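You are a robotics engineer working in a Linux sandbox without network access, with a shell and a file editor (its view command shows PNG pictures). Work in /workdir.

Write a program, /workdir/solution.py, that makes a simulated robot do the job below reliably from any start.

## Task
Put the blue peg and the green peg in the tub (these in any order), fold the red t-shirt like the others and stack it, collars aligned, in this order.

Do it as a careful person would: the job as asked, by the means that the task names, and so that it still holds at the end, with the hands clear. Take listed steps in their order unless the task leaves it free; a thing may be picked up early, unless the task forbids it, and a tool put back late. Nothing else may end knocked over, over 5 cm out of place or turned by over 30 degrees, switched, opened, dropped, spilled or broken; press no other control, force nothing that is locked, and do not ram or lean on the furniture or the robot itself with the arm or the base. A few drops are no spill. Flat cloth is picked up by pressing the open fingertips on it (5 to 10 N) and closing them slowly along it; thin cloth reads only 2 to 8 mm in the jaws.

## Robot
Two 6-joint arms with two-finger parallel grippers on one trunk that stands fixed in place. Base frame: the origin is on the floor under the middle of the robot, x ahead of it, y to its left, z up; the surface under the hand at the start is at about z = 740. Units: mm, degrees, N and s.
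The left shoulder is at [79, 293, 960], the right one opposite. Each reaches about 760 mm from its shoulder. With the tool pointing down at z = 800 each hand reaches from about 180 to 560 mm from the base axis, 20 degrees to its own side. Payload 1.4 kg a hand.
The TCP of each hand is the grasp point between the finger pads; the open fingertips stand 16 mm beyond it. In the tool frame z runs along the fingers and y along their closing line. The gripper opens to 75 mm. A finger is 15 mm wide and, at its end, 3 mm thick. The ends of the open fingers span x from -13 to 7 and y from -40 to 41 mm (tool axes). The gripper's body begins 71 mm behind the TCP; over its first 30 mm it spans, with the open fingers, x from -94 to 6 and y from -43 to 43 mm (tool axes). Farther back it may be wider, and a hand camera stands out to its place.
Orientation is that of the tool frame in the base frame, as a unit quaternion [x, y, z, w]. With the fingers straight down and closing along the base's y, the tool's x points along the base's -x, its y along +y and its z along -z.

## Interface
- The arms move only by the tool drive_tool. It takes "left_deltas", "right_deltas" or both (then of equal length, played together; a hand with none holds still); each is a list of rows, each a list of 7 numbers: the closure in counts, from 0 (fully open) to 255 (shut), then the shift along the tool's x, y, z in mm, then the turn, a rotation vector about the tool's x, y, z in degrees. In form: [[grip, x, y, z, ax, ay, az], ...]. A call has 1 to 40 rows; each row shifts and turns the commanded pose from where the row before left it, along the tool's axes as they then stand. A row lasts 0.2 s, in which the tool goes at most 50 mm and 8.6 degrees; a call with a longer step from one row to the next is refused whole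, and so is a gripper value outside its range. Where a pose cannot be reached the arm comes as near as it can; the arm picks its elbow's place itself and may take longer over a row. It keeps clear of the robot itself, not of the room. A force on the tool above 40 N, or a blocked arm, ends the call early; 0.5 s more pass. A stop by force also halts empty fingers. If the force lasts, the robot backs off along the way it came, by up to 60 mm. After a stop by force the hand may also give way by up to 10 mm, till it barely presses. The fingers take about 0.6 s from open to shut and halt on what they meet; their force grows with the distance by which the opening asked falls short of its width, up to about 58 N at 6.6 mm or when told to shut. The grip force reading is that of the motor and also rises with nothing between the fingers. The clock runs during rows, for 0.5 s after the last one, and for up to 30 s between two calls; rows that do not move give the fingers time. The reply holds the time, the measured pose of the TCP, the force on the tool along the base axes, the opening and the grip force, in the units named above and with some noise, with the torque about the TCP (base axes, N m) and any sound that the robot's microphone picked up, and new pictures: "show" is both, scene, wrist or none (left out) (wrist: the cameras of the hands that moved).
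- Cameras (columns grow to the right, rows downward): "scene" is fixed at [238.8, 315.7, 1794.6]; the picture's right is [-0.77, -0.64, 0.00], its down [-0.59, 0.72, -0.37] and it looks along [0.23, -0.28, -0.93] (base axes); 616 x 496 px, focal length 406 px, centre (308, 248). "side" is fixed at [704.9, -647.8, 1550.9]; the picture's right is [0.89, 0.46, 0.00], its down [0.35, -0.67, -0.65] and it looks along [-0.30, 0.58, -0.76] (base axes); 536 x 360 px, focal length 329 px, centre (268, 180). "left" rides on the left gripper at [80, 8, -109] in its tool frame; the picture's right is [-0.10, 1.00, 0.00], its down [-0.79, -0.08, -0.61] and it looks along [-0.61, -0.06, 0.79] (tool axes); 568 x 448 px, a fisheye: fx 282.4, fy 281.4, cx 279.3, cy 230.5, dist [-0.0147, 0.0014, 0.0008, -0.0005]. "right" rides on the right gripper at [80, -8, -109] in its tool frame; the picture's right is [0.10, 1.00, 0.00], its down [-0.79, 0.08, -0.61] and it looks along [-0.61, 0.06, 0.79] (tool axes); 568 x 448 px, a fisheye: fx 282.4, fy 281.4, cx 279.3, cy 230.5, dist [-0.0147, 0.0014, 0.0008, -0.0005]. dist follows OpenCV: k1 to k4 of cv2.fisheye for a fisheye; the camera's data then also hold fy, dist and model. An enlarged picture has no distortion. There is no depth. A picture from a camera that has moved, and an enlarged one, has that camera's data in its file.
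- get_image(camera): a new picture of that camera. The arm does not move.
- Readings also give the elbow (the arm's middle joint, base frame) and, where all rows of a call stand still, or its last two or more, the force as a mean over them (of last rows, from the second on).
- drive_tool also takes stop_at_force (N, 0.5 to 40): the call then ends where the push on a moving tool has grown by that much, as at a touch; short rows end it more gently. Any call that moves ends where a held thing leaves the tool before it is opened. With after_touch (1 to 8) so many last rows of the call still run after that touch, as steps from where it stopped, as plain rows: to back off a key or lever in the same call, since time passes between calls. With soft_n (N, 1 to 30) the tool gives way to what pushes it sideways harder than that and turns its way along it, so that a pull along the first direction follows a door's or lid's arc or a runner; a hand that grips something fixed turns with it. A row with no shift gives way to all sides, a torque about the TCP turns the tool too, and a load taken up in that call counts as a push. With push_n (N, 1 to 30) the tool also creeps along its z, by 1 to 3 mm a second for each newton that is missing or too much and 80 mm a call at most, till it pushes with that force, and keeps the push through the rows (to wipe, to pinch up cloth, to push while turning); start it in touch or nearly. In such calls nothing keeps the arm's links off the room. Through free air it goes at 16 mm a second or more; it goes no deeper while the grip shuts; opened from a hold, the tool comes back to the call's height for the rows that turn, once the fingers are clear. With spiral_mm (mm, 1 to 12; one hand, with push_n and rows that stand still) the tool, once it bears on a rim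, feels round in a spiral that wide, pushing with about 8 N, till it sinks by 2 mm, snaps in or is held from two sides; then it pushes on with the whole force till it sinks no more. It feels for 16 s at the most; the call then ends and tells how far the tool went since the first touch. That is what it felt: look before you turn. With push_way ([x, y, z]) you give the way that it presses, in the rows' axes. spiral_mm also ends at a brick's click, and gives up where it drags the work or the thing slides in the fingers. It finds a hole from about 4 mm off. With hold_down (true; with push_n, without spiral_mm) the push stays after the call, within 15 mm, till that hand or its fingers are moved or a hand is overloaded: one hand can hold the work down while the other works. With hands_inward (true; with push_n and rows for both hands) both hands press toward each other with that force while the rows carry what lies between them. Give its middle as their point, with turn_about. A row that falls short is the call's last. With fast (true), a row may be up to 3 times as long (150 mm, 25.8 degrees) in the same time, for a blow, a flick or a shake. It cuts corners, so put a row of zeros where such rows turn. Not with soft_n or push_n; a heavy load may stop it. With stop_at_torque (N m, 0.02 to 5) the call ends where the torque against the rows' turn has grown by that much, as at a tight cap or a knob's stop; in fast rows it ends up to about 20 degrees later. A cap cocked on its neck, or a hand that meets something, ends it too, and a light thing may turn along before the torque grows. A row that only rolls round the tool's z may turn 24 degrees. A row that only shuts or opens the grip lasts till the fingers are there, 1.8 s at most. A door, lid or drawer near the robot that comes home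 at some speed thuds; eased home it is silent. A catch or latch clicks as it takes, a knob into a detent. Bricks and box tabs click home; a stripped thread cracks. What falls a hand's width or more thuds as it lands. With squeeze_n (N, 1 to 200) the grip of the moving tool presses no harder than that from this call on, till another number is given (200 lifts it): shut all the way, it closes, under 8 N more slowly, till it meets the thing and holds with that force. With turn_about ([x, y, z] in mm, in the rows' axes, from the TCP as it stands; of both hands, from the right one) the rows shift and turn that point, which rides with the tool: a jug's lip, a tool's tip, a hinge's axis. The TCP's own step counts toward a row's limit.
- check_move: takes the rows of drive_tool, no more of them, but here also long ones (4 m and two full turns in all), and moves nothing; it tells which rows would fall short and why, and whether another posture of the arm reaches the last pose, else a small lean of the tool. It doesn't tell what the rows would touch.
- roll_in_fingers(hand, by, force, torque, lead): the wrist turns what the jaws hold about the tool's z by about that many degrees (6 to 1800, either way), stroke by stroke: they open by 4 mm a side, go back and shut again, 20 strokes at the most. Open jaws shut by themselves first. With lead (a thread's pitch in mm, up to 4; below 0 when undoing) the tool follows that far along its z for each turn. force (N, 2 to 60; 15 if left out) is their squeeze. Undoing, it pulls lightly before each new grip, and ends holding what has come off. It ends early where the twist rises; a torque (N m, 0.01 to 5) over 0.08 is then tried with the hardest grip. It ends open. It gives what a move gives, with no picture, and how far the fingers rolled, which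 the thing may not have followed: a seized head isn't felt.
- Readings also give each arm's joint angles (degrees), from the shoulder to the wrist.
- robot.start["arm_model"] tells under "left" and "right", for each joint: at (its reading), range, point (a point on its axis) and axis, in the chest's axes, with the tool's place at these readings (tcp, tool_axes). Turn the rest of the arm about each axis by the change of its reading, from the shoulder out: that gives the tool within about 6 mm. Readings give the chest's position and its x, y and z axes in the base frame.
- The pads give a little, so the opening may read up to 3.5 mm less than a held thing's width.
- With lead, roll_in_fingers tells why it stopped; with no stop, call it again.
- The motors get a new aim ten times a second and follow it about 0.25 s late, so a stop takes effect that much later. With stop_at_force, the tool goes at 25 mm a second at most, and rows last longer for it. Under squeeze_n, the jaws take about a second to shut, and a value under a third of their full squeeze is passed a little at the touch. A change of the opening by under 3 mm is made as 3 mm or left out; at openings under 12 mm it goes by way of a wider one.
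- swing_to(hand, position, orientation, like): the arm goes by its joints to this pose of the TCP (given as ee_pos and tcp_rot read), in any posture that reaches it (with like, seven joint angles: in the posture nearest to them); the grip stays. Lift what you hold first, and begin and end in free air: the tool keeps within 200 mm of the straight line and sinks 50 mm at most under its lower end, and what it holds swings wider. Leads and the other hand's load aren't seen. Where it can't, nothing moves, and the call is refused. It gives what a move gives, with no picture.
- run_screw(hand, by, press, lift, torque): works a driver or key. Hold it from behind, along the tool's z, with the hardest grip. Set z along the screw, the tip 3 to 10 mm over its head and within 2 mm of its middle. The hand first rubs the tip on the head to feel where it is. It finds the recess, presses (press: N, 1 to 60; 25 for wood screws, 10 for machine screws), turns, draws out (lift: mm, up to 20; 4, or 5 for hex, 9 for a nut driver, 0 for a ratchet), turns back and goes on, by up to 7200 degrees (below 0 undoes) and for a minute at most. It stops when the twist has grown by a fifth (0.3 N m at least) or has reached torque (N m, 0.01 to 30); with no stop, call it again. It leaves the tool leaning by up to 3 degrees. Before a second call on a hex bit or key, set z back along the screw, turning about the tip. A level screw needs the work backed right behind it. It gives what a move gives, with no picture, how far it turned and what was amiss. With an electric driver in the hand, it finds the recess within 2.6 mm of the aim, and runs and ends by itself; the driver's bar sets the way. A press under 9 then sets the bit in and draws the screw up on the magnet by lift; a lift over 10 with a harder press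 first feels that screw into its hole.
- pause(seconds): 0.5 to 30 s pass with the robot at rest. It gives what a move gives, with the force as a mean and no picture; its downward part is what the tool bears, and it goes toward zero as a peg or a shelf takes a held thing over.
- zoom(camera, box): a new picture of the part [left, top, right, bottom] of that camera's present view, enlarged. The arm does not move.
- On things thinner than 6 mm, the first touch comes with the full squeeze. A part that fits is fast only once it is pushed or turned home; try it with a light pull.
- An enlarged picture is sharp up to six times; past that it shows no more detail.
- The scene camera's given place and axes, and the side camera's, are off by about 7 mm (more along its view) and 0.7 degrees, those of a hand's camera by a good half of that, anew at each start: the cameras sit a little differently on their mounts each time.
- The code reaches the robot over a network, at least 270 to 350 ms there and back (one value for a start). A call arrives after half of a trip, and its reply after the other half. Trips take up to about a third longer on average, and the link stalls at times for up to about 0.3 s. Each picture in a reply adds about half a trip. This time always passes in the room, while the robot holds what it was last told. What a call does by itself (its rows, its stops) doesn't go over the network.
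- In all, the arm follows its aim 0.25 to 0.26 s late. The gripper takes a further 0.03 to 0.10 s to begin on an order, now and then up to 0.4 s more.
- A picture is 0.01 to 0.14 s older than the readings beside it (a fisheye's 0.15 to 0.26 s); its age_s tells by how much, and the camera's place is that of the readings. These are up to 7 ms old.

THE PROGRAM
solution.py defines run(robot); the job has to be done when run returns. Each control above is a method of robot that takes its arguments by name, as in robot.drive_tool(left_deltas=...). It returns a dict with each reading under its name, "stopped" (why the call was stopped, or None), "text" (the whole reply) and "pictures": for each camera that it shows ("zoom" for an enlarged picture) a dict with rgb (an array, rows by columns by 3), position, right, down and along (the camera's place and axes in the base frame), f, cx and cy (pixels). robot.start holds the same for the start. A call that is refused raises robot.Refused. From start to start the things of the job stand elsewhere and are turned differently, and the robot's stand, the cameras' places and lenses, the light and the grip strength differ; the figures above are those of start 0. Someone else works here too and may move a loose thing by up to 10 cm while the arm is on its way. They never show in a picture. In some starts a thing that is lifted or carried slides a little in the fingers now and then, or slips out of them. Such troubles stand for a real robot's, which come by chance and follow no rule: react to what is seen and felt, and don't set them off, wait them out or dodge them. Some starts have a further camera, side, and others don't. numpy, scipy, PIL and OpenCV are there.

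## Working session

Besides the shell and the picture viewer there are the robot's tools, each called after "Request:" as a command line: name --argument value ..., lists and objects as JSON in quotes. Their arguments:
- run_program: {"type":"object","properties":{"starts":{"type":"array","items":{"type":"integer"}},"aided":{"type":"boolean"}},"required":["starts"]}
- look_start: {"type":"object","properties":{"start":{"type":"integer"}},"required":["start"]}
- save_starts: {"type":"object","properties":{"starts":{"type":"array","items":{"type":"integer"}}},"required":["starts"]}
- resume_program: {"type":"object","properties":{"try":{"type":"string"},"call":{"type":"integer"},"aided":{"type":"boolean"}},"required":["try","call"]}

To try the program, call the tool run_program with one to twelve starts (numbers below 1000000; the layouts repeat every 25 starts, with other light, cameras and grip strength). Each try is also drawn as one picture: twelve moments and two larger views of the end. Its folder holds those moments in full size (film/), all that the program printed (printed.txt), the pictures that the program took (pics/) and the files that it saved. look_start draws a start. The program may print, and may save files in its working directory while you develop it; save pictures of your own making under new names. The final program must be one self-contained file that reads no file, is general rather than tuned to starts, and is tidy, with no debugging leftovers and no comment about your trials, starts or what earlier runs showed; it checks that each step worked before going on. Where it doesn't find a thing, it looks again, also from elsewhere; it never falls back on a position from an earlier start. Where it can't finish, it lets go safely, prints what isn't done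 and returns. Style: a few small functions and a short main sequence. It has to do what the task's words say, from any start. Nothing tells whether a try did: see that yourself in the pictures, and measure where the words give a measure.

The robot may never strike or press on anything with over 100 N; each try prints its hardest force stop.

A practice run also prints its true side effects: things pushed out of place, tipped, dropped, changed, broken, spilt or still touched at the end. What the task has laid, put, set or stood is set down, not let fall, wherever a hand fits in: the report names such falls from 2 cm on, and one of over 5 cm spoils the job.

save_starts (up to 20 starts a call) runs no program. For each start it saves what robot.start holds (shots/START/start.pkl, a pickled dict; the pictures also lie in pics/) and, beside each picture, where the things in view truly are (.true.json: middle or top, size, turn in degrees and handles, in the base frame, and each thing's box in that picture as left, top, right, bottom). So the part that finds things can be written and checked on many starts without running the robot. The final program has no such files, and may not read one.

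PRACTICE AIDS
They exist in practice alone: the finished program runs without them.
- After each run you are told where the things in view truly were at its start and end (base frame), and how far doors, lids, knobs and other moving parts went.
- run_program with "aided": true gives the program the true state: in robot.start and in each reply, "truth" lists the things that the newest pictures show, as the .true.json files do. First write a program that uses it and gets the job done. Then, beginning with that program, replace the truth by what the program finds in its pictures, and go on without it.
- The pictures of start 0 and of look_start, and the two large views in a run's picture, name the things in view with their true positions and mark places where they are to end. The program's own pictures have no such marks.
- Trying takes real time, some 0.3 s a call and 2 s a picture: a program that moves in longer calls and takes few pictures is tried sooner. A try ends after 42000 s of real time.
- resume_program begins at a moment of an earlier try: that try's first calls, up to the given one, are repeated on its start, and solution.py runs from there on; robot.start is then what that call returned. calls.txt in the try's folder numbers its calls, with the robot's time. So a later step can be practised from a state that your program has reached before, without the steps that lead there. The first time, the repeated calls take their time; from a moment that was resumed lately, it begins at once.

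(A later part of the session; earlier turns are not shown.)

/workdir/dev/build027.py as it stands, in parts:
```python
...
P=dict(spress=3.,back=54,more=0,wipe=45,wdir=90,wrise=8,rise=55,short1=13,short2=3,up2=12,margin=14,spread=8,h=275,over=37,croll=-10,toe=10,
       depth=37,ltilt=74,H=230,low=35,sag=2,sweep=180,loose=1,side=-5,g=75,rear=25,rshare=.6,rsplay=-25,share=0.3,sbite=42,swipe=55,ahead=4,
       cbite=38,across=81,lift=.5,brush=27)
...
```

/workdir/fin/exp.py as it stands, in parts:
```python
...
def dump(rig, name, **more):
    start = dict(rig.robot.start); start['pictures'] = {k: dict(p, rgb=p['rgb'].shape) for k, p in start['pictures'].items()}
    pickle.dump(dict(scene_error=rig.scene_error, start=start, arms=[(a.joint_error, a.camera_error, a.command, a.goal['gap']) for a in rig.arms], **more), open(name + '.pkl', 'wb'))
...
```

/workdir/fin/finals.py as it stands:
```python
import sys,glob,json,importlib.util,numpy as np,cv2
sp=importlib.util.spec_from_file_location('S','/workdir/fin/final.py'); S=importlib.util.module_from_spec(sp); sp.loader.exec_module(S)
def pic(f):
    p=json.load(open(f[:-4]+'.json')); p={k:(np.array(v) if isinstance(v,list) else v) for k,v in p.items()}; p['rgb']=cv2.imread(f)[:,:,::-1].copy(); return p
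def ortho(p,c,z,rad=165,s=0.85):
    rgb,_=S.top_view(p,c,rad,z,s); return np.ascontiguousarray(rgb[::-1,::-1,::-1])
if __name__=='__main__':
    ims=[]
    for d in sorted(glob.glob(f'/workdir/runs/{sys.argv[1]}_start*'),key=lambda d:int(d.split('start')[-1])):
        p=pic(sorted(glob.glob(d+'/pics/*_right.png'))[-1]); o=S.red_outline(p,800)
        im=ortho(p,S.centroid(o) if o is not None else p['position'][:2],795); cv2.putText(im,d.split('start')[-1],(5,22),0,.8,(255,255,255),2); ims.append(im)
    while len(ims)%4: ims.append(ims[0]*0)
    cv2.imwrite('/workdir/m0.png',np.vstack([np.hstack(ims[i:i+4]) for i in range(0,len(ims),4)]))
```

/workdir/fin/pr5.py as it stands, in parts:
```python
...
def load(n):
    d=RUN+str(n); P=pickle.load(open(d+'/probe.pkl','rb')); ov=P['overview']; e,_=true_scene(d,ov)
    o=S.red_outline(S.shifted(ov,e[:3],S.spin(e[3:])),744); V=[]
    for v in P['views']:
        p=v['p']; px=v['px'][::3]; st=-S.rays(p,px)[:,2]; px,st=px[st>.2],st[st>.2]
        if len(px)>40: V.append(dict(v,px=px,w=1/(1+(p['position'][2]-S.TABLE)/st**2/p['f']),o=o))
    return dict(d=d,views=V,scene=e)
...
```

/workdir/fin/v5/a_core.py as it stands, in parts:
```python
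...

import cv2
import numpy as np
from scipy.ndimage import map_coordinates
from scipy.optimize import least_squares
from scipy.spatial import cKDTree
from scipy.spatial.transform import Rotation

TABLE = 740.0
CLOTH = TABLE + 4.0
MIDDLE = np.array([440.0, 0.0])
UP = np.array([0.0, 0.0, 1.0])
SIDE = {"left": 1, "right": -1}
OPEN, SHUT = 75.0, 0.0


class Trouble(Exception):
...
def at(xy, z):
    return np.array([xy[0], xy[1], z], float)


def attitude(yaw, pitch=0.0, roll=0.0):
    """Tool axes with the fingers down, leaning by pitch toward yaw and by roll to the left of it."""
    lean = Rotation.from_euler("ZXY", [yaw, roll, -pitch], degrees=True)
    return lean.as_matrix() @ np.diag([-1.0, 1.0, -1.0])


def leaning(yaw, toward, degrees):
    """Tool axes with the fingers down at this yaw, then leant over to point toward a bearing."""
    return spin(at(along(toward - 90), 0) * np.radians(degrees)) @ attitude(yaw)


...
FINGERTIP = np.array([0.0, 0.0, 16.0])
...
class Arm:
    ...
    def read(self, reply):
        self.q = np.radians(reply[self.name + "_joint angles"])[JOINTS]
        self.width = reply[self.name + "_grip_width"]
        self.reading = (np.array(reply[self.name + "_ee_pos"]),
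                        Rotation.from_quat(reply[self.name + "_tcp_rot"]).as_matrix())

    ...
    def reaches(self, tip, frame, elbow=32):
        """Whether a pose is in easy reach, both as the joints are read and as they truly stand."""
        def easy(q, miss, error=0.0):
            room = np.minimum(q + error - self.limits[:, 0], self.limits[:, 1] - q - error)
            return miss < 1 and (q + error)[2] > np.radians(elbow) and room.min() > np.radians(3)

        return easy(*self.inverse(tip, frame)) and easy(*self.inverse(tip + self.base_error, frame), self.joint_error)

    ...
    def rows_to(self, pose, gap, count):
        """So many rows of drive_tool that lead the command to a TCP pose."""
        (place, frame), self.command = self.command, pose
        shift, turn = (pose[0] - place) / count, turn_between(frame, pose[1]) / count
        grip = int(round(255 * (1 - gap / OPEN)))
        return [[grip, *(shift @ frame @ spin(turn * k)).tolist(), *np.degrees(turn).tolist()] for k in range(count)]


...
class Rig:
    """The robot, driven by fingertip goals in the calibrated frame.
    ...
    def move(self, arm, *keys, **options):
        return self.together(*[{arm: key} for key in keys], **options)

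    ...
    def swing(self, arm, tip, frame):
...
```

View /workdir/runs/044_start327/film.png

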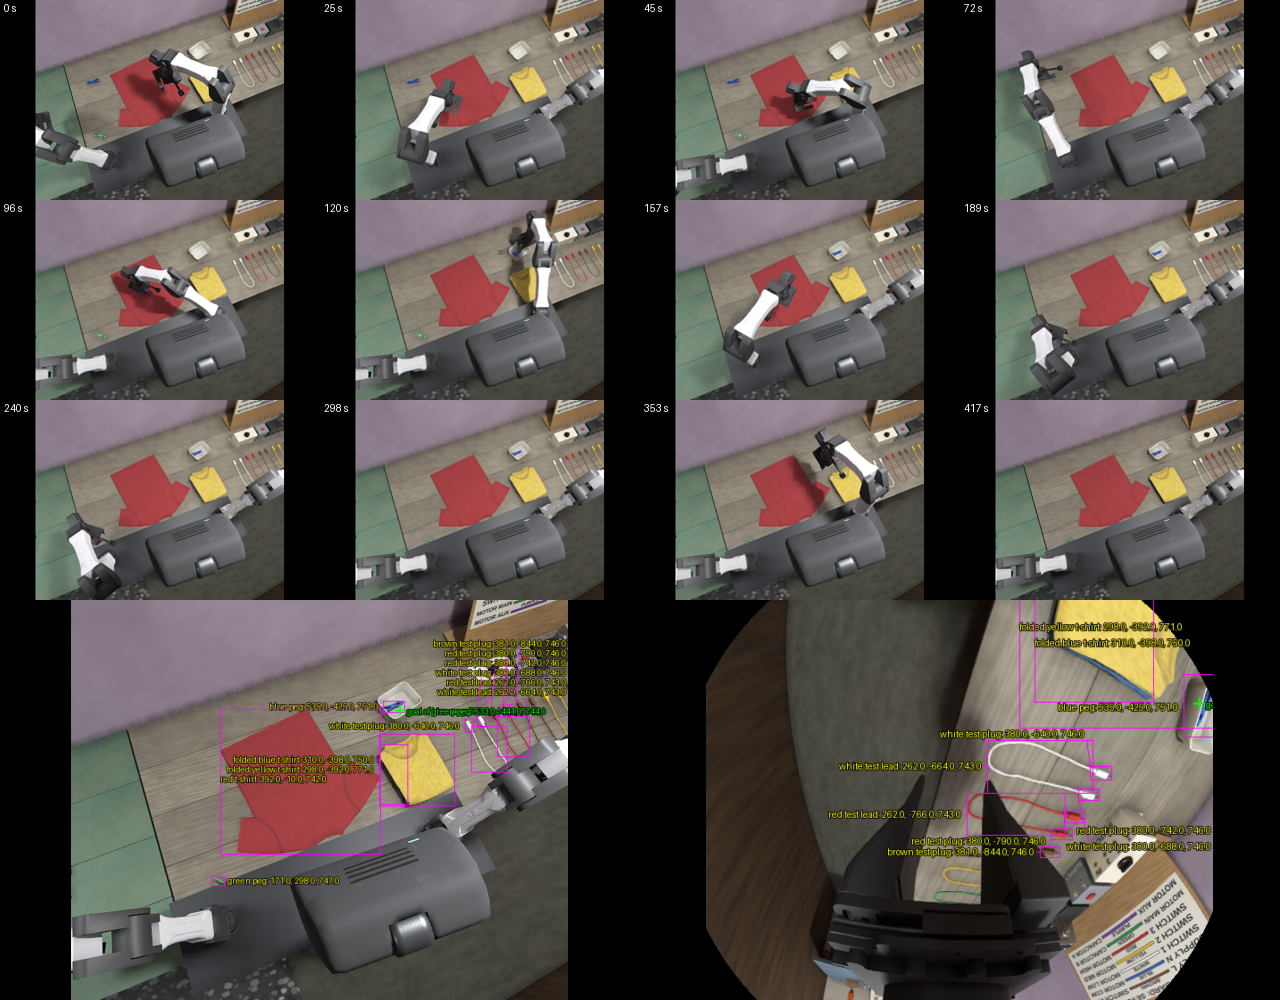

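```bash
cd /workdir/fin && cat measure.py; python3 measure.py 044
```

```text
import sys,glob,numpy as np,cv2
from finals import S,pic
np.set_printoptions(precision=0,suppress=True,linewidth=200)
def both(d):
    fs=sorted(glob.glob(d+'/pics/*_right.png')); p=pic(fs[-1])
    qs=[q for q in map(pic,fs[-6:-1]) if np.linalg.norm(q['position']-p['position'])<30]
    for q in qs[::-1]:
        y=S.yellow_outline(q,p['position'][:2]+[0,-60],260)
        if y is not None and S.area(y)>30000: return p,q,y
if __name__=='__main__':
    ims=[]
    for d in sorted(glob.glob(f'/workdir/runs/{sys.argv[1]}_start*'),key=lambda d:int(d.split('start')[-1])):
        n=d.split('start')[-1]
        try: p,q,y=both(d)
        except Exception: print(n,'no view'); continue
        f,size=max((S.squared(y,a) for a in (0,90)),key=lambda b:b[1][0]); r=f.local(S.red_outline(p,793)); Y=f.local(y)
        over=np.r_[Y.min(0)-r.min(0),r.max(0)-Y.max(0)]
        side=lambda s:np.array([np.max(s*r[abs(r[:,0]-u)<5,1],initial=0) for u in (-90,-50,-10,30,60,80)])
        print(n,'pile',size,'red',np.ptp(r,axis=0),'over rear/right/front/left',over,'yaw %.0f'%S.squared(r,0)[0].yaw,'L',side(1),'R',side(-1))
        k=np.arange(165,-165,-.85); X=f.origin+np.dstack(np.meshgrid(k,k,indexing='ij'))@f.axes
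        im=cv2.remap(p['rgb'],S.project(p,np.dstack([X,np.full(X.shape[:2],793)])).astype(np.float32),None,1)[:,:,::-1].copy()
        im=np.clip(im*(190/np.percentile(im[100:290,100:290,2],90)),0,255).astype(np.uint8)
        cv2.polylines(im,[((165-Y[:,::-1])/.85).astype(np.int32)],True,(0,255,255),1); cv2.putText(im,n,(5,22),0,.8,(255,255,255),2); ims.append(im)
    while len(ims)%4: ims.append(ims[0]*0)
    cv2.imwrite('/workdir/m0.png',np.vstack([np.hstack(ims[i:i+4]) for i in range(0,len(ims),4)]))
318 no viewTraceback (most recent call last):
  File "/workdir/fin/measure.py", line 16, in <module>
    f,size=max((S.squared(y,a) for a in (0,90)),key=lambda b:b[1][0]); r=f.local(S.red_outline(p,793)); Y=f.local(y)
                                                                         ~~~~~~~^^^^^^^^^^^^^^^^^^^^^^
  File "/workdir/fin/final.py", line 80, in local
    return (points - self.origin) @ self.axes.T
            ~~~~~~~^~~~~~~~~~~~~
TypeError: unsupported operand type(s) for -: 'NoneType' and 'float'
```

View /workdir/m0.png

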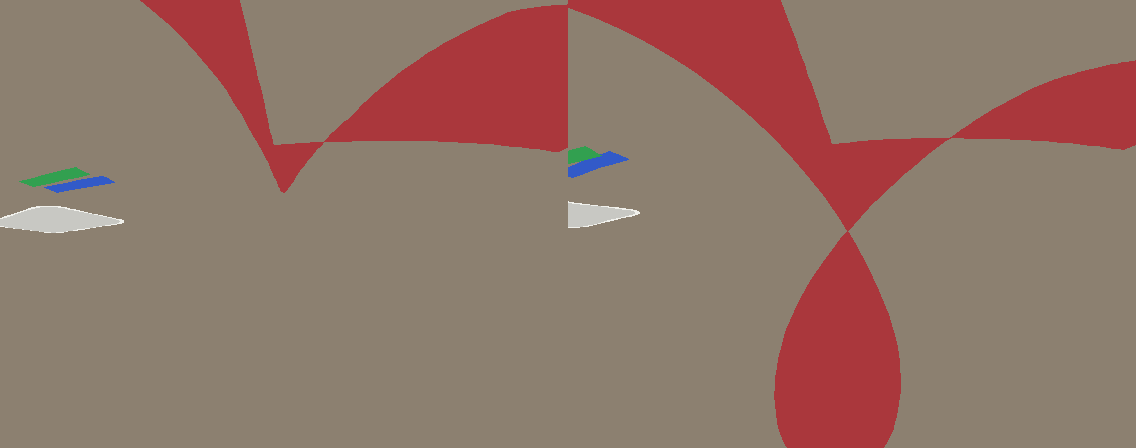

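```bash
cd /workdir/fin && sed -i "s/        try: p,q,y=both(d)/        try: p,q,y=both(d); assert S.red_outline(p,793) is not None and 'overhang' in open(d+'\/printed.txt').read()/" measure.py && python3 measure.py 044
```

```text
318 no view
320 no view
322 pile [216. 176.] red [225. 169.] over rear/right/front/left [  2.   4.   7. -11.] yaw 1 L [73. 72. 73. 76. 64. 72.] R [83. 89. 90. 91. 91. 90.]
323 pile [217. 182.] red [234. 180.] over rear/right/front/left [ 9.  6.  9. -8.] yaw 2 L [71. 71. 74. 82. 82. 83.] R [96. 96. 96. 95. 91. 89.]
324 pile [220. 180.] red [229. 181.] over rear/right/front/left [ 1.  9.  8. -8.] yaw -2 L [82. 78. 76. 78. 79. 78.] R [95. 91. 95. 99. 96. 93.]
325 pile [219. 182.] red [229. 180.] over rear/right/front/left [ 3.  2.  7. -4.] yaw 1 L [77. 75. 77. 84. 77. 80.] R [85. 92. 93. 93. 91. 91.]
326 pile [218. 183.] red [224. 192.] over rear/right/front/left [-7.  7. 13.  2.] yaw -4 L [88. 90. 85. 92. 85. 78.] R [78. 83. 92. 96. 98. 97.]
327 no view
328 pile [217. 178.] red [226. 172.] over rear/right/front/left [  7.  11.   1. -16.] yaw 2 L [64. 65. 70. 73. 72. 70.] R [89. 94. 95. 96. 99. 93.]
329 pile [220. 185.] red [219. 181.] over rear/right/front/left [ 1.  2. -2. -6.] yaw -3 L [77. 75. 86. 71. 74. 72.] R [84. 83. 89. 93. 94. 94.]
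330 pile [214. 174.] red [218. 176.] over rear/right/front/left [-8. 11. 12. -8.] yaw -3 L [68. 74. 67. 73. 72. 62.] R [87. 91. 94. 97. 96. 89.]
332 pile [213. 174.] red [221. 178.] over rear/right/front/left [ 2.  8.  6. -3.] yaw 2 L [76. 73. 74. 77. 80. 73.] R [91. 94. 87. 86. 87. 88.]
```

View /workdir/m0.png

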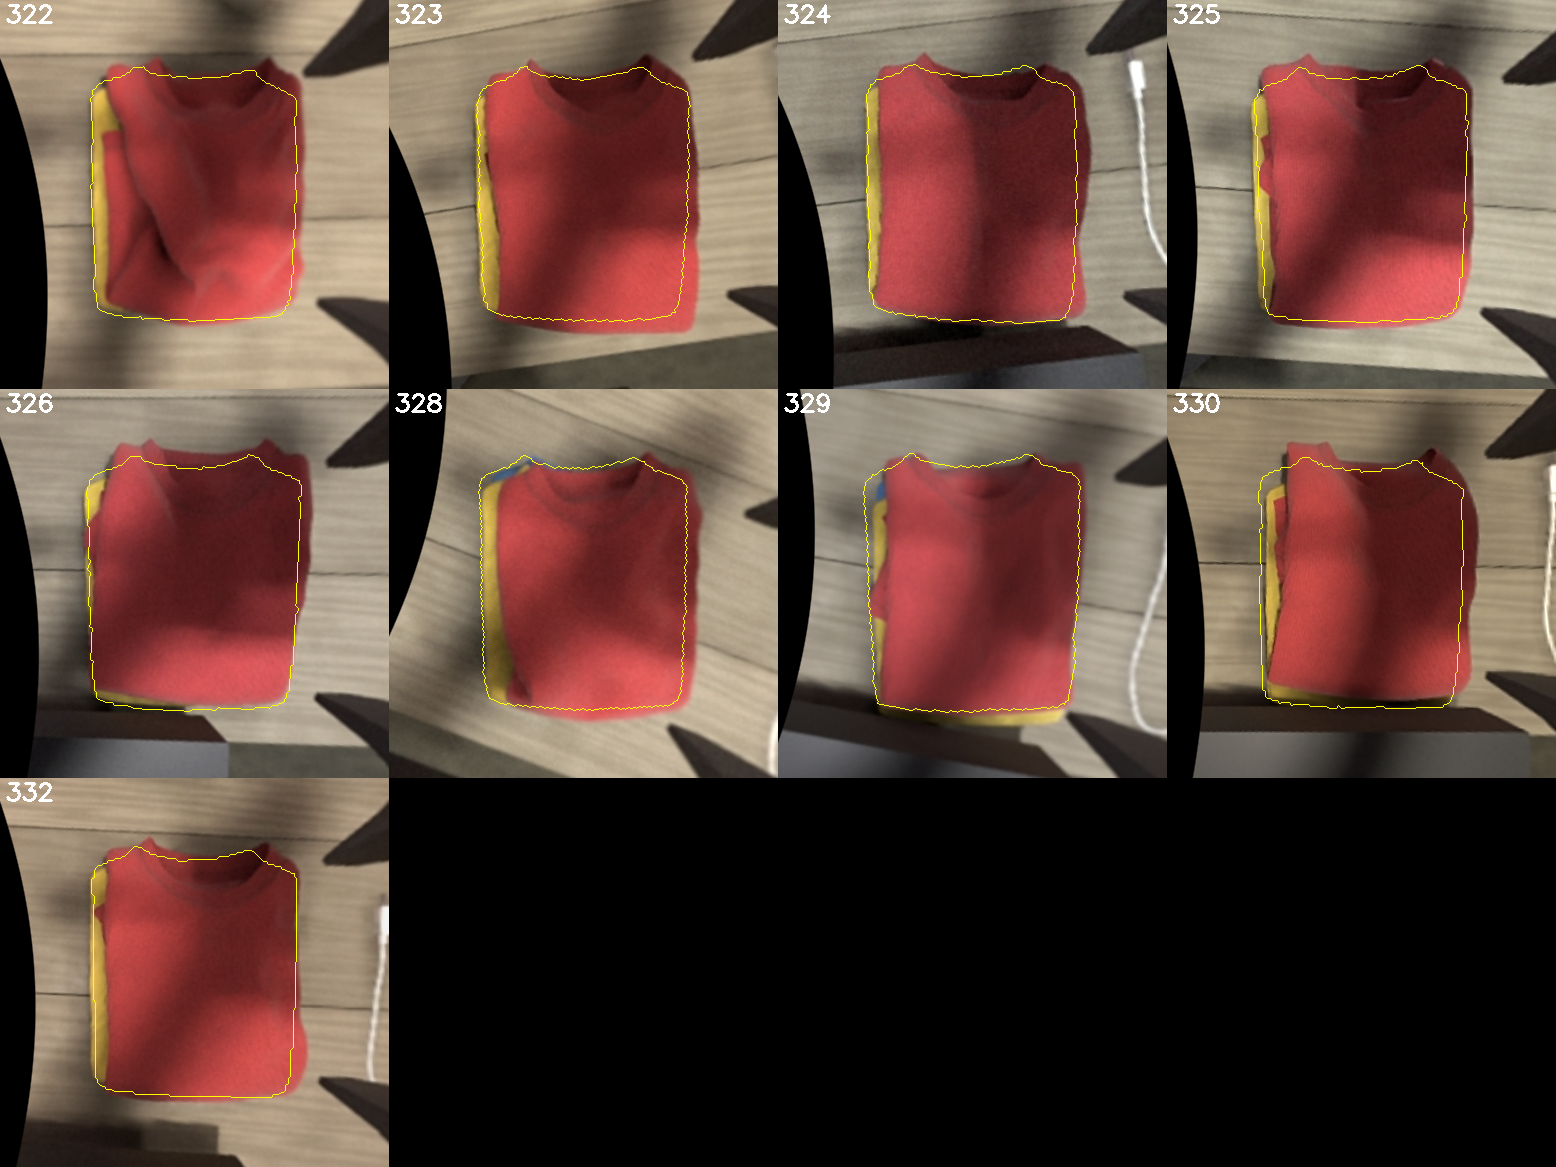

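```bash
cd /workdir/fin && cat bodymap.py b_probe.py; cat > ../solution.py <<'EOF'
def run(robot):
    print(robot.start["text"])
EOF
```

```text
import pickle,re,numpy as np,lay
from finals import S
np.set_printoptions(precision=0,suppress=True,linewidth=200)
g=lay.rig(3); A={a.name:a for a in g.arms}
for name,y,o,tilt,z,rear,xs,text in pickle.load(open('/workdir/runs/037_start278/map.pkl','rb')):
    arm=A[name]; m=re.search(r'\(row (\d+): ([^;]*);',text)
    x=xs[int(m[1])-1] if m else xs[-1]
    R=S.spin(S.at(S.along(o),0)*np.radians(rear*arm.side))@S.leaning(S.wrap(o+90,180),o+180,tilt)
    q=arm.inverse(np.array([x,y,z],float),R)[0]; tcp,ax,pts,_=arm.chain(q)
    print(name[0],y,o,tilt,z,'x',x,(m[2][-12:] if m else 'ok'),'cam',tcp+ax@S.HAND_CAMERA,'wrist',pts[4],'elbow',pts[2])
def probe(rig, arm, keys):
    keep = arm.command; rows = []
    for key in keys:
        rows += arm.rows_to(arm.reading_at(key['tip'], key['frame']), 50.0, 1)
    arm.command = keep
    text = rig.robot.check_move(**{arm.name + '_deltas': rows})['text']
    return ' | '.join(l for l in text.split('\n') if not l.startswith(('time_s', 'left_', 'right_', 'chest', 'left joints', 'right joints')))[:330]
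def run(robot):
    rig, st = restore(robot, BLOB)
    try:
        pile = Pile(rig); packet = Packet(rig, Frame([380, 90], 0))
        say('pile', pile.frame.origin, pile.frame.yaw, 'packet', packet.frame.origin, packet.frame.yaw, packet.length, packet.width)
        carry = Carry(rig, packet, pile.frame.moved(-111, -4)); say('splays', list(carry.first_splay.values()))
        for arm in rig.arms:
            key = carry.hold(arm, carry.packet, carry.first_splay[arm], TABLE, SCOOP_TILT, SCOOP_GAP, 181)
            rig.approach(arm, key['tip'][:2] + [50, 0])
        rig.together({arm: carry.hold(arm, carry.packet, s, TABLE + 90, SCOOP_TILT, SCOOP_GAP, 61) for arm, s in carry.first_splay.items()})
        for arm in rig.arms:
            for dx in (10, 0, -10, -20, -30):
                for splay in ((-25, -15, -5) if arm.side < 0 else (-15, 0, 15)):
                    keys = [carry.hold(arm, carry.packet.moved(dx, 0), splay, TABLE + h, SCOOP_TILT, SCOOP_GAP, b) for h, b in ((90, 61), (-4, 61), (-4, 30), (-4, 0))]
                    cam = [(lambda p: p[0] + p[1] @ HAND_CAMERA)(arm.reading_at(k['tip'], k['frame'])) for k in keys[1::2]]
                    say(arm.name, dx, splay, within_reach(arm, *keys), *[np.degrees(arm.inverse(k['tip'], k['frame'])[0]) for k in keys[1::2]], *cam, probe(rig, arm, keys))
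        scoop_up(rig, carry)
    except Exception: print(traceback.format_exc()[-500:])
```

Request:
resume_program --try "044_start318" --call 86

```text
start 318: the program ran to its end; ended at 221 s after 0 calls; force stops 0; side effects: red tee is still touched; picture: runs/045_start318/film.png
truly, at the start (base frame, mm): blue peg middle [518.0, 447.0, 747.0], turned 166.0 degrees; peg tub top [710.0, -178.0, 744.0], turned -81.0 degrees; green peg middle [384.0, 469.0, 747.0], turned 164.0 degrees; red t-shirt middle [482.0, 82.0, 742.0], its own corners (two of the hem, then the upper outer ends) [[701.0, 265.0, 742.0], [725.0, -68.0, 742.0], [386.0, -179.0, 743.0], [349.0, 325.0, 743.0]], the middle of its top edge [280.0, 67.0, 742.0], 100% lying open; folded yellow t-shirt middle [355.0, -360.0, 771.0], turned -108.0 degrees; folded blue t-shirt middle [361.0, -369.0, 750.0], turned -110.0 degrees
truly, at the end (base frame, mm): blue peg middle [741.0, -185.0, 751.0], turned 96.0 degrees; peg tub top [710.0, -178.0, 744.0], turned -81.0 degrees; green peg middle [699.0, -185.0, 751.0], turned 90.0 degrees; red t-shirt middle [425.0, 75.0, 742.0], its own corners (two of the hem, then the upper outer ends) [[651.0, 249.0, 742.0], [661.0, -83.0, 742.0], [320.0, -180.0, 742.0], [303.0, 323.0, 742.0]], the middle of its top edge [226.0, 70.0, 742.0], 100% lying open; folded yellow t-shirt middle [355.0, -360.0, 771.0], turned -108.0 degrees; folded blue t-shirt middle [361.0, -369.0, 750.0], turned -110.0 degrees; tub middle [710.0, -178.0, 765.0], turned -81.0 degrees
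time_s: 220.7
left_ee_pos: [284.0, 172.5, 761.0]
left_tcp_rot: [0.001, 0.997, -0.031, 0.065]
left_wrist_force: [5.3, -0.2, 5.1]
left_ft_torque: [0.09, 0.1, -0.06]
left_grip_width: 49.6
left_grip_force: 0.1
left_joint angles: [25.5, 20.3, 0.0, 137.1, 14.3, 90.0, 25.3]
left_elbow: [161.0, 252.1, 1208.1]
left hand out of reach, approached as far as the arm can: row 12 (row 12: the arm would meet the robot's body; short by 7.0 mm and 0.0 degrees)
right_ee_pos: [279.9, -32.3, 760.8]
right_tcp_rot: [0.013, 1.0, 0.019, 0.019]
right_wrist_force: [4.1, 3.1, 1.7]
right_ft_torque: [0.04, 0.06, 0.04]
right_grip_width: 50.6
right_grip_force: 0.0
right_joint angles: [45.3, 36.3, 0.0, 110.0, 30.7, 90.0, 46.8]
right_elbow: [184.1, -175.0, 1173.1]
left joints allow a turn about the tool's z of: [130.0, -90.0]
right joints allow a turn about the tool's z of: [70.0, -170.0]
chest position: [0.2, -0.1, 960.0]
chest axes: [[1.0, 0.0, 0.0], [0.0, 1.0, 0.0], [0.0, 0.0, 1.0]]
```

Request:
resume_program --try "044_start327" --call 76

```text
start 327: the program ran to its end; ended at 182 s after 0 calls; force stops 0; side effects: none; picture: runs/046_start327/film.png
truly, at the start (base frame, mm): blue peg middle [598.0, 302.0, 747.0], turned 85.0 degrees; peg tub top [533.0, -441.0, 744.0], turned -75.0 degrees; green peg middle [237.0, 354.0, 747.0], turned -130.0 degrees; red t-shirt middle [393.0, -10.0, 742.0], its own corners (two of the hem, then the upper outer ends) [[602.0, 184.0, 742.0], [643.0, -146.0, 742.0], [310.0, -274.0, 743.0], [248.0, 226.0, 743.0]], the middle of its top edge [192.0, -35.0, 742.0], 100% lying open; black key stem middle [320.0, 795.0, 764.0], turned -90.0 degrees; brass contact rail middle [385.0, 777.0, 755.0], turned -90.0 degrees; folded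 yellow t-shirt middle [298.0, -392.0, 771.0], turned -87.0 degrees; black key stem middle [320.0, 830.0, 764.0], turned -90.0 degrees; folded blue t-shirt middle [310.0, -398.0, 750.0], turned -89.0 degrees; black key stem middle [320.0, 865.0, 764.0], turned -90.0 degrees; black key stem middle [320.0, 900.0, 764.0], turned -90.0 degrees; tub middle [533.0, -441.0, 765.0], turned -75.0 degrees
truly, at the end (base frame, mm): blue peg middle [535.0, -425.0, 751.0], turned -86.0 degrees; peg tub top [533.0, -441.0, 744.0], turned -75.0 degrees; green peg middle [171.0, 298.0, 747.0], turned -129.0 degrees; red t-shirt middle [392.0, -10.0, 742.0], its own corners (two of the hem, then the upper outer ends) [[600.0, 184.0, 742.0], [643.0, -146.0, 742.0], [310.0, -274.0, 742.0], [248.0, 226.0, 743.0]], the middle of its top edge [192.0, -35.0, 742.0], 100% lying open; white test lead middle [262.0, -664.0, 743.0]; red test lead middle [262.0, -766.0, 743.0]; folded yellow t-shirt middle [298.0, -392.0, 771.0], turned -87.0 degrees; folded blue t-shirt middle [310.0, -398.0, 750.0], turned -89.0 degrees; white test plug middle [380.0, -640.0, 746.0], turned -90.0 degrees; white test plug middle [380.0, -688.0, 746.0], turned -90.0 degrees; red test plug middle [380.0, -742.0, 746.0], turned -90.0 degrees; red test plug middle [380.0, -790.0, 746.0], turned -90.0 degrees; brown test plug middle [381.0, -844.0, 746.0], turned -90.0 degrees
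time_s: 181.9
left_ee_pos: [192.5, 308.7, 848.5]
left_tcp_rot: [-0.461, 0.887, 0.006, -0.021]
left_wrist_force: [2.8, 0.7, 0.5]
left_ft_torque: [-0.08, 0.05, -0.07]
left_grip_width: 50.5
left_grip_force: 0.0
left_joint angles: [-15.6, -13.6, 0.0, 148.3, 47.8, 90.2, 39.2]
left_elbow: [19.9, 289.0, 1216.9]
left hand out of reach, approached as far as the arm can: row 8 (row 8: the arm would meet the robot's body; short by 18.0 mm and 4.0 degrees)
right_ee_pos: [108.5, -595.5, 977.3]
right_tcp_rot: [0.664, 0.748, -0.016, 0.005]
right_wrist_force: [-0.5, 5.0, -1.9]
right_ft_torque: [-0.08, 0.06, -0.05]
right_grip_width: 34.6
right_grip_force: 0.2
right_joint angles: [-80.5, 14.1, 0.0, 89.0, 75.3, 91.1, 2.7]
right_elbow: [74.1, -383.2, 1216.0]
left joints allow a turn about the tool's z of: [10.0, 0.0]
chest position: [-0.0, 0.0, 959.9]
chest axes: [[1.0, 0.0, 0.0], [0.0, 1.0, 0.0], [0.0, 0.0, 1.0]]
```

Request:
resume_program --try "044_start320" --call 205

```text
start 320: the program ran to its end; ended at 470 s after 0 calls; force stops 0; side effects: none; picture: runs/047_start320/film.png
truly, at the start (base frame, mm): blue peg middle [350.0, 427.0, 747.0], turned 121.0 degrees; peg tub top [555.0, -299.0, 744.0], turned -53.0 degrees; green peg middle [516.0, 455.0, 747.0], turned -161.0 degrees; red t-shirt middle [396.0, 93.0, 742.0], its own corners (two of the hem, then the upper outer ends) [[596.0, 296.0, 742.0], [652.0, -32.0, 742.0], [326.0, -175.0, 743.0], [240.0, 322.0, 743.0]], the middle of its top edge [196.0, 58.0, 742.0], 100% lying open; folded yellow t-shirt middle [280.0, -342.0, 771.0], turned -93.0 degrees; folded blue t-shirt middle [290.0, -353.0, 750.0], turned -95.0 degrees; tub middle [555.0, -299.0, 765.0], turned -53.0 degrees
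truly, at the end (base frame, mm): blue peg middle [552.0, -290.0, 751.0], turned -69.0 degrees; peg tub top [555.0, -299.0, 744.0], turned -53.0 degrees; green peg middle [551.0, -292.0, 766.0], turned 115.0 degrees; red t-shirt middle [265.0, -343.0, 796.0], its own corners (two of the hem, then the upper outer ends) [[334.0, -331.0, 793.0], [323.0, -342.0, 794.0], [296.0, -286.0, 804.0], [267.0, -252.0, 776.0]], the middle of its top edge [387.0, -348.0, 777.0], 26% lying open; folded yellow t-shirt middle [267.0, -349.0, 771.0], turned -93.0 degrees; folded blue t-shirt middle [286.0, -355.0, 750.0], turned -95.0 degrees; white test lead middle [262.0, -564.0, 743.0]; white test plug middle [380.0, -540.0, 746.0], turned -90.0 degrees; tub middle [555.0, -299.0, 765.0], turned -53.0 degrees; white test plug middle [380.0, -588.0, 746.0], turned -90.0 degrees; red test lead middle [262.0, -666.0, 743.0]; red test plug middle [380.0, -642.0, 746.0], turned -90.0 degrees; black key stem middle [320.0, 895.0, 764.0], turned -90.0 degrees; red test plug middle [380.0, -690.0, 746.0], turned -90.0 degrees
time_s: 469.4
left_ee_pos: [92.9, 619.1, 974.8]
left_tcp_rot: [-0.656, 0.753, 0.017, 0.044]
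left_wrist_force: [0.5, 3.7, 1.1]
left_ft_torque: [-0.1, -0.02, 0.04]
left_grip_width: 26.2
left_grip_force: 0.1
left_joint angles: [-84.8, 15.6, 0.0, 87.3, 72.1, 87.9, -2.6]
left_elbow: [68.0, 390.9, 1213.9]
right_ee_pos: [244.4, -297.7, 861.0]
right_tcp_rot: [0.013, 0.999, 0.009, 0.05]
right_wrist_force: [3.9, -1.8, -1.6]
right_ft_torque: [0.0, -0.09, 0.06]
right_grip_width: 56.1
right_grip_force: 0.0
right_joint angles: [-0.4, -8.6, 0.0, 139.9, 43.0, 89.0, 1.2]
right_elbow: [40.2, -300.0, 1221.0]
right hand out of reach, approached as far as the arm can: row 1 (row 1: the arm would meet the robot's body; short by 4.0 mm and 1.0 degrees)
right joints allow a turn about the tool's z of: [120.0, -130.0]
chest position: [0.0, 0.0, 960.0]
chest axes: [[1.0, 0.0, 0.0], [0.0, 1.0, 0.0], [0.0, 0.0, 1.0]]
```

```bash
cp /workdir/fin/v5/final.py /workdir/solution.py
```

```text
(no output)
```

```bash
cd /workdir/fin && python3 - <<'EOF'
import pickle
st=pickle.load(open('/workdir/shots/0/start.pkl','rb'))
import json,numpy as np
def plain(o):
    if isinstance(o,dict): return {k:plain(v) for k,v in o.items()}
    if isinstance(o,(list,tuple,np.ndarray)): return [plain(v) for v in o]
    return o.item() if hasattr(o,'item') else o
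tail='''

MODEL=%r
def run(robot):
    import pickle,time
    robot.start={**robot.start,'arm_model':MODEL,'chest position':[0,0,960],'pictures':{'scene':{}}}
    rig=Rig(robot); arm=rig.left; rig.swing(arm,at([380,293],900),attitude(0))
    rig.move(arm,dict(gap=50.0,rows=3))
    rng=np.random.default_rng(1); out=[]; t0=time.time(); keep=arm.command
    while len(out)<420 and time.time()-t0<600:
        y=rng.choice([rng.uniform(-20,560),rng.uniform(200,420)]); z=rng.choice([742,742,742,795,rng.uniform(742,900)])
        yaw=rng.choice([0,rng.uniform(-60,60),rng.uniform(-105,105)]); lean=rng.choice([rng.uniform(-10,10),rng.uniform(-10,45)])
        R=leaning(yaw,180,lean); xs=np.arange(320,100,-6.)
        if not arm.reaches(at([xs[0],y],z),R): continue
        rows=[]; arm.command=keep
        for x in xs: rows+=arm.rows_to((at([x,y],z)-R@FINGERTIP,R),50.0,1)
        try: text=robot.check_move(left_deltas=rows)['text']
        except robot.Refused as e: text='refused '+str(e)
        out.append((y,z,yaw,lean,xs,text))
    pickle.dump(out,open('map.pkl','wb')); print(len(out),round(time.time()-t0)); print(out[0][-1][:600])
''' % plain(st['arm_model'])
open('../solution.py','w').write(open('a_core.py').read()+tail)
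EOF
head -4 ../runs/044_start318/calls.txt
```

```text
1 1.8 s swing_to
2 4.3 s swing_to
3 4.6 s zoom
4 5.1 s zoom
```

Request:
resume_program --try "044_start318" --call 2

```text
start 318: the program ran to its end; ended at 155 s after 422 calls; force stops 0; side effects: none; picture: runs/048_start318/film.png
truly, at the start (base frame, mm): blue peg middle [518.0, 447.0, 747.0], turned 166.0 degrees; peg tub top [710.0, -178.0, 744.0], turned -81.0 degrees; green peg middle [384.0, 469.0, 747.0], turned 164.0 degrees; red t-shirt middle [482.0, 82.0, 742.0], its own corners (two of the hem, then the upper outer ends) [[701.0, 265.0, 742.0], [725.0, -68.0, 742.0], [386.0, -179.0, 743.0], [349.0, 325.0, 743.0]], the middle of its top edge [280.0, 67.0, 742.0], 100% lying open; folded yellow t-shirt middle [355.0, -360.0, 771.0], turned -108.0 degrees; folded blue t-shirt middle [361.0, -369.0, 750.0], turned -110.0 degrees
truly, at the end (base frame, mm): blue peg middle [518.0, 447.0, 747.0], turned 166.0 degrees; peg tub top [710.0, -178.0, 744.0], turned -81.0 degrees; green peg middle [384.0, 469.0, 747.0], turned 164.0 degrees; red t-shirt middle [482.0, 82.0, 742.0], its own corners (two of the hem, then the upper outer ends) [[701.0, 265.0, 742.0], [725.0, -68.0, 742.0], [386.0, -179.0, 743.0], [349.0, 325.0, 743.0]], the middle of its top edge [280.0, 67.0, 742.0], 100% lying open; white test lead middle [312.0, -564.0, 743.0]; red test lead middle [312.0, -666.0, 743.0]; white test plug middle [430.0, -588.0, 746.0], turned -90.0 degrees; folded yellow t-shirt middle [355.0, -360.0, 771.0], turned -108.0 degrees; red test plug middle [430.0, -642.0, 746.0], turned -90.0 degrees; white test plug middle [430.0, -540.0, 746.0], turned -90.0 degrees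; folded blue t-shirt middle [361.0, -369.0, 750.0], turned -110.0 degrees; red test plug middle [430.0, -690.0, 746.0], turned -90.0 degrees; brown test plug middle [431.0, -744.0, 746.0], turned -90.0 degrees
420 332
left hand would fall short: row 30, 31, 32, 33, 34, 35, 36, 37 (row 30: the arm would meet the robot's body; short by 6.0 mm and 0.0 degrees; no clear posture reaches the last pose from here)
```

```bash
cp /workdir/fin/v5/final.py /workdir/solution.py; cd /workdir/runs; ls 044_start322/pics | grep png | tail -32 | tr '\n' ' '; ls 044_start322/film
```

```text
083_left.png 094_zoom.png 095_zoom.png 098_right.png 105_right.png 110_right.png 113_zoom.png 115_right.png 117_zoom.png 118_zoom.png 119_zoom.png 130_zoom.png 132_right.png 140_zoom.png 142_right.png 151_zoom.png 153_left.png 161_zoom.png 163_left.png 171_zoom.png 176_left.png 176_right.png 181_zoom.png 188_zoom.png 189_zoom.png 190_zoom.png 192_right.png 194_zoom.png 195_zoom.png 196_zoom.png 217_zoom.png 241_right.png 00_0s.png
01_24s.png
02_49s.png
03_68s.png
04_95s.png
05_125s.png
06_157s.png
07_204s.png
08_255s.png
09_301s.png
10_379s.png
11_469s.png
```

```bash
cd /workdir/fin && cat > map2.py <<'EOF'
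import pickle,re,numpy as np,lay,collections
from finals import S
np.set_printoptions(precision=0,suppress=True,linewidth=200)
g=lay.rig(0); arm=g.left; D=[]; why=collections.Counter()
for y,z,yaw,lean,xs,text in pickle.load(open('/workdir/runs/048_start318/map.pkl','rb')):
    m=re.search(r'\(row (\d+): ([^;]*); short by ([\d.]+) mm',text)
    why[m[2] if m else text[:40]]+=1
    R=S.leaning(yaw,180,lean)
    if m and 'body' in m[2] and int(m[1])>1: D.append((xs[int(m[1])-1]+3,y,z,yaw,lean,R,True))
    elif not m: D.append((xs[-1],y,z,yaw,lean,R,False))
    elif int(m[1])>1: D.append((xs[int(m[1])-2],y,z,yaw,lean,R,False))
if __name__=='__main__':
    print(why)
    import matplotlib; matplotlib.use('Agg'); import matplotlib.pyplot as plt
    H=[d for d in D if d[-1]]; P=lambda d,p:np.array(d[:3])+d[5]@(np.array(p)-S.FINGERTIP)
    fig,ax=plt.subplots(2,3,figsize=(18,11))
    for k,(name,p) in enumerate((('camera',[80,8,-109]),('tip',[0,0,16]),('body',[-60,0,-90]))):
        X=np.array([P(d,p) for d in H]); c=ax[0,k].scatter(X[:,0],X[:,2],c=X[:,1],cmap='jet',s=14); ax[0,k].set_title(name+' x-z, colour y'); plt.colorbar(c); ax[0,k].grid()
        c=ax[1,k].scatter(X[:,0],X[:,1],c=X[:,2] if k==0 else [abs(d[3]) for d in H],cmap='jet',s=14); ax[1,k].set_title(name+' x-y, colour z / |yaw|'); plt.colorbar(c); ax[1,k].grid()
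    plt.tight_layout(); plt.savefig('/workdir/m0.png',dpi=85)
EOF
python3 map2.py
```

```text
Counter({"the arm would meet the robot's body": 385, 'every row is in reach': 31, 'joint 6 at its end (1 is at the shoulder)': 4})Traceback (most recent call last):
  File "/workdir/fin/map2.py", line 14, in <module>
    import matplotlib; matplotlib.use('Agg'); import matplotlib.pyplot as plt
    ^^^^^^^^^^^^^^^^^
ModuleNotFoundError: No module named 'matplotlib'
```

View /workdir/m0.png

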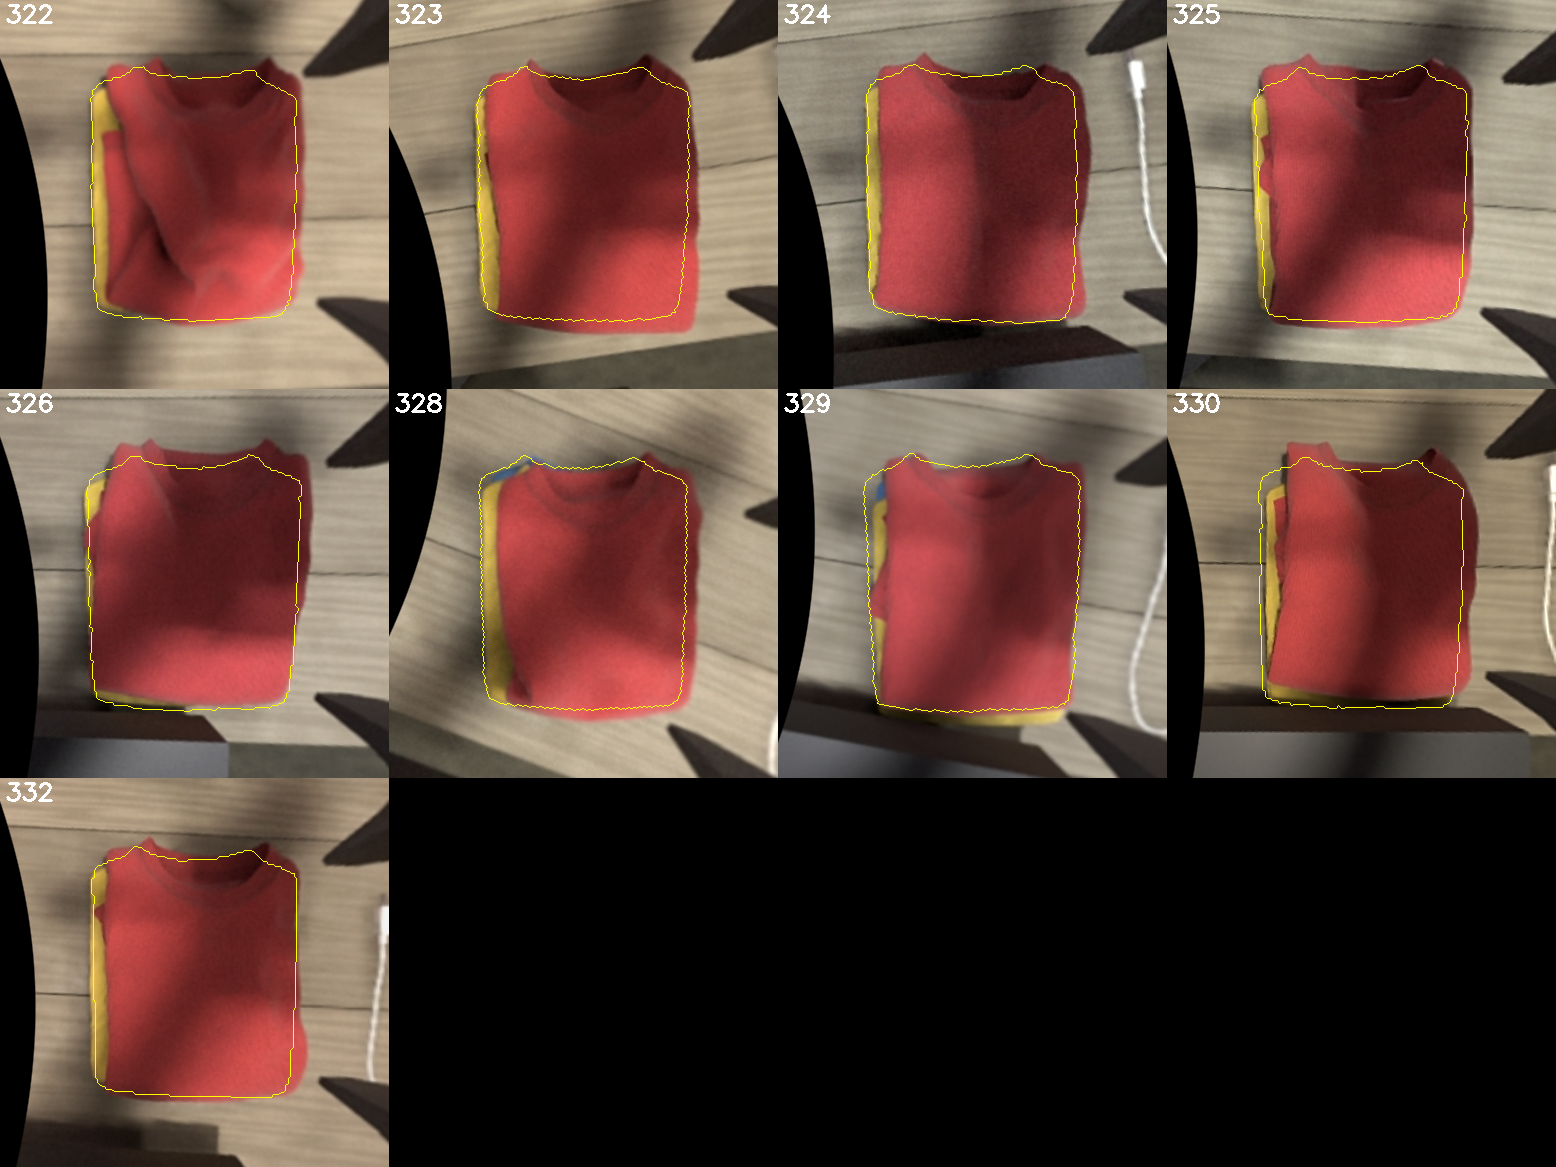

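```bash
cd /workdir/fin && python3 - <<'EOF'
s=open('map2.py').read()
s=s[:s.index("    import matplotlib")]+'''    import cv2
    H=[d for d in D if d[-1]]; P=lambda d,p:np.array(d[:3])+d[5]@(np.array(p)-S.FINGERTIP)
    def plot(a,b,c,title,ra,rb,rc):
        im=np.full((480,500,3),255,np.uint8); f=lambda a,b:(int(40+450*(a-ra[0])/(ra[1]-ra[0])),int(455-430*(b-rb[0])/(rb[1]-rb[0])))
        for t in range(ra[0],ra[1]+1,25): cv2.line(im,f(t,rb[0]),f(t,rb[1]),(220,220,220)); cv2.putText(im,str(t),(f(t,0)[0]-12,472),0,.4,0)
        for t in range(rb[0],rb[1]+1,50): cv2.line(im,f(ra[0],t),f(ra[1],t),(220,220,220)); cv2.putText(im,str(t),(2,f(0,t)[1]),0,.4,0)
        col=cv2.applyColorMap(np.clip(255*(np.array(c)-rc[0])/(rc[1]-rc[0]),0,255).astype(np.uint8)[None],cv2.COLORMAP_JET)[0]
        for x,y,k in zip(a,b,col): cv2.circle(im,f(x,y),3,k.tolist(),-1)
        cv2.putText(im,f'{title} {rc}',(45,15),0,.5,0); return im
    top,bot=[],[]
    for name,p,rz in (('camera',[80,8,-109],(750,1050)),('tip',[0,0,16],(700,950)),('body',[-60,0,-90],(750,1050))):
        X=np.array([P(d,p) for d in H]); top.append(plot(X[:,0],X[:,2],X[:,1],name+' x-z colour y',(50,325),rz,(0,550)))
        bot.append(plot(X[:,0],X[:,1],X[:,2] if name=='camera' else [abs(d[3]) for d in H],name+' x-y colour '+('z' if name=='camera' else 'yaw'),(50,325),(-50,600),(780,1000) if name=='camera' else (0,100)))
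    cv2.imwrite('/workdir/m1.png',np.vstack([np.hstack(top),np.hstack(bot)]))
'''
open('map2.py','w').write(s)
EOF
python3 map2.py
python3 - <<'EOF'
import cv2,numpy as np
from finals import *
d='/workdir/runs/044_start322/pics/'
ims=[]
for n in (130,140,151,161,171,181,189,196,217):
    p=pic(d+f'{n}_zoom.png'); c=np.array([420,0.]) if n<200 else np.array([360,-380.])
    im=ortho(p,c,748,270 if n<185 else 170,1.2 if n<185 else 1.2*170/270); im=cv2.resize(im,(450,450)); cv2.putText(im,str(n),(5,22),0,.8,(255,255,255),2); ims.append(im)
cv2.imwrite('/workdir/m2.png',np.vstack([np.hstack(ims[i:i+3]) for i in (0,3,6)]))
EOF
```

```text
Counter({"the arm would meet the robot's body": 385, 'every row is in reach': 31, 'joint 6 at its end (1 is at the shoulder)': 4})
```

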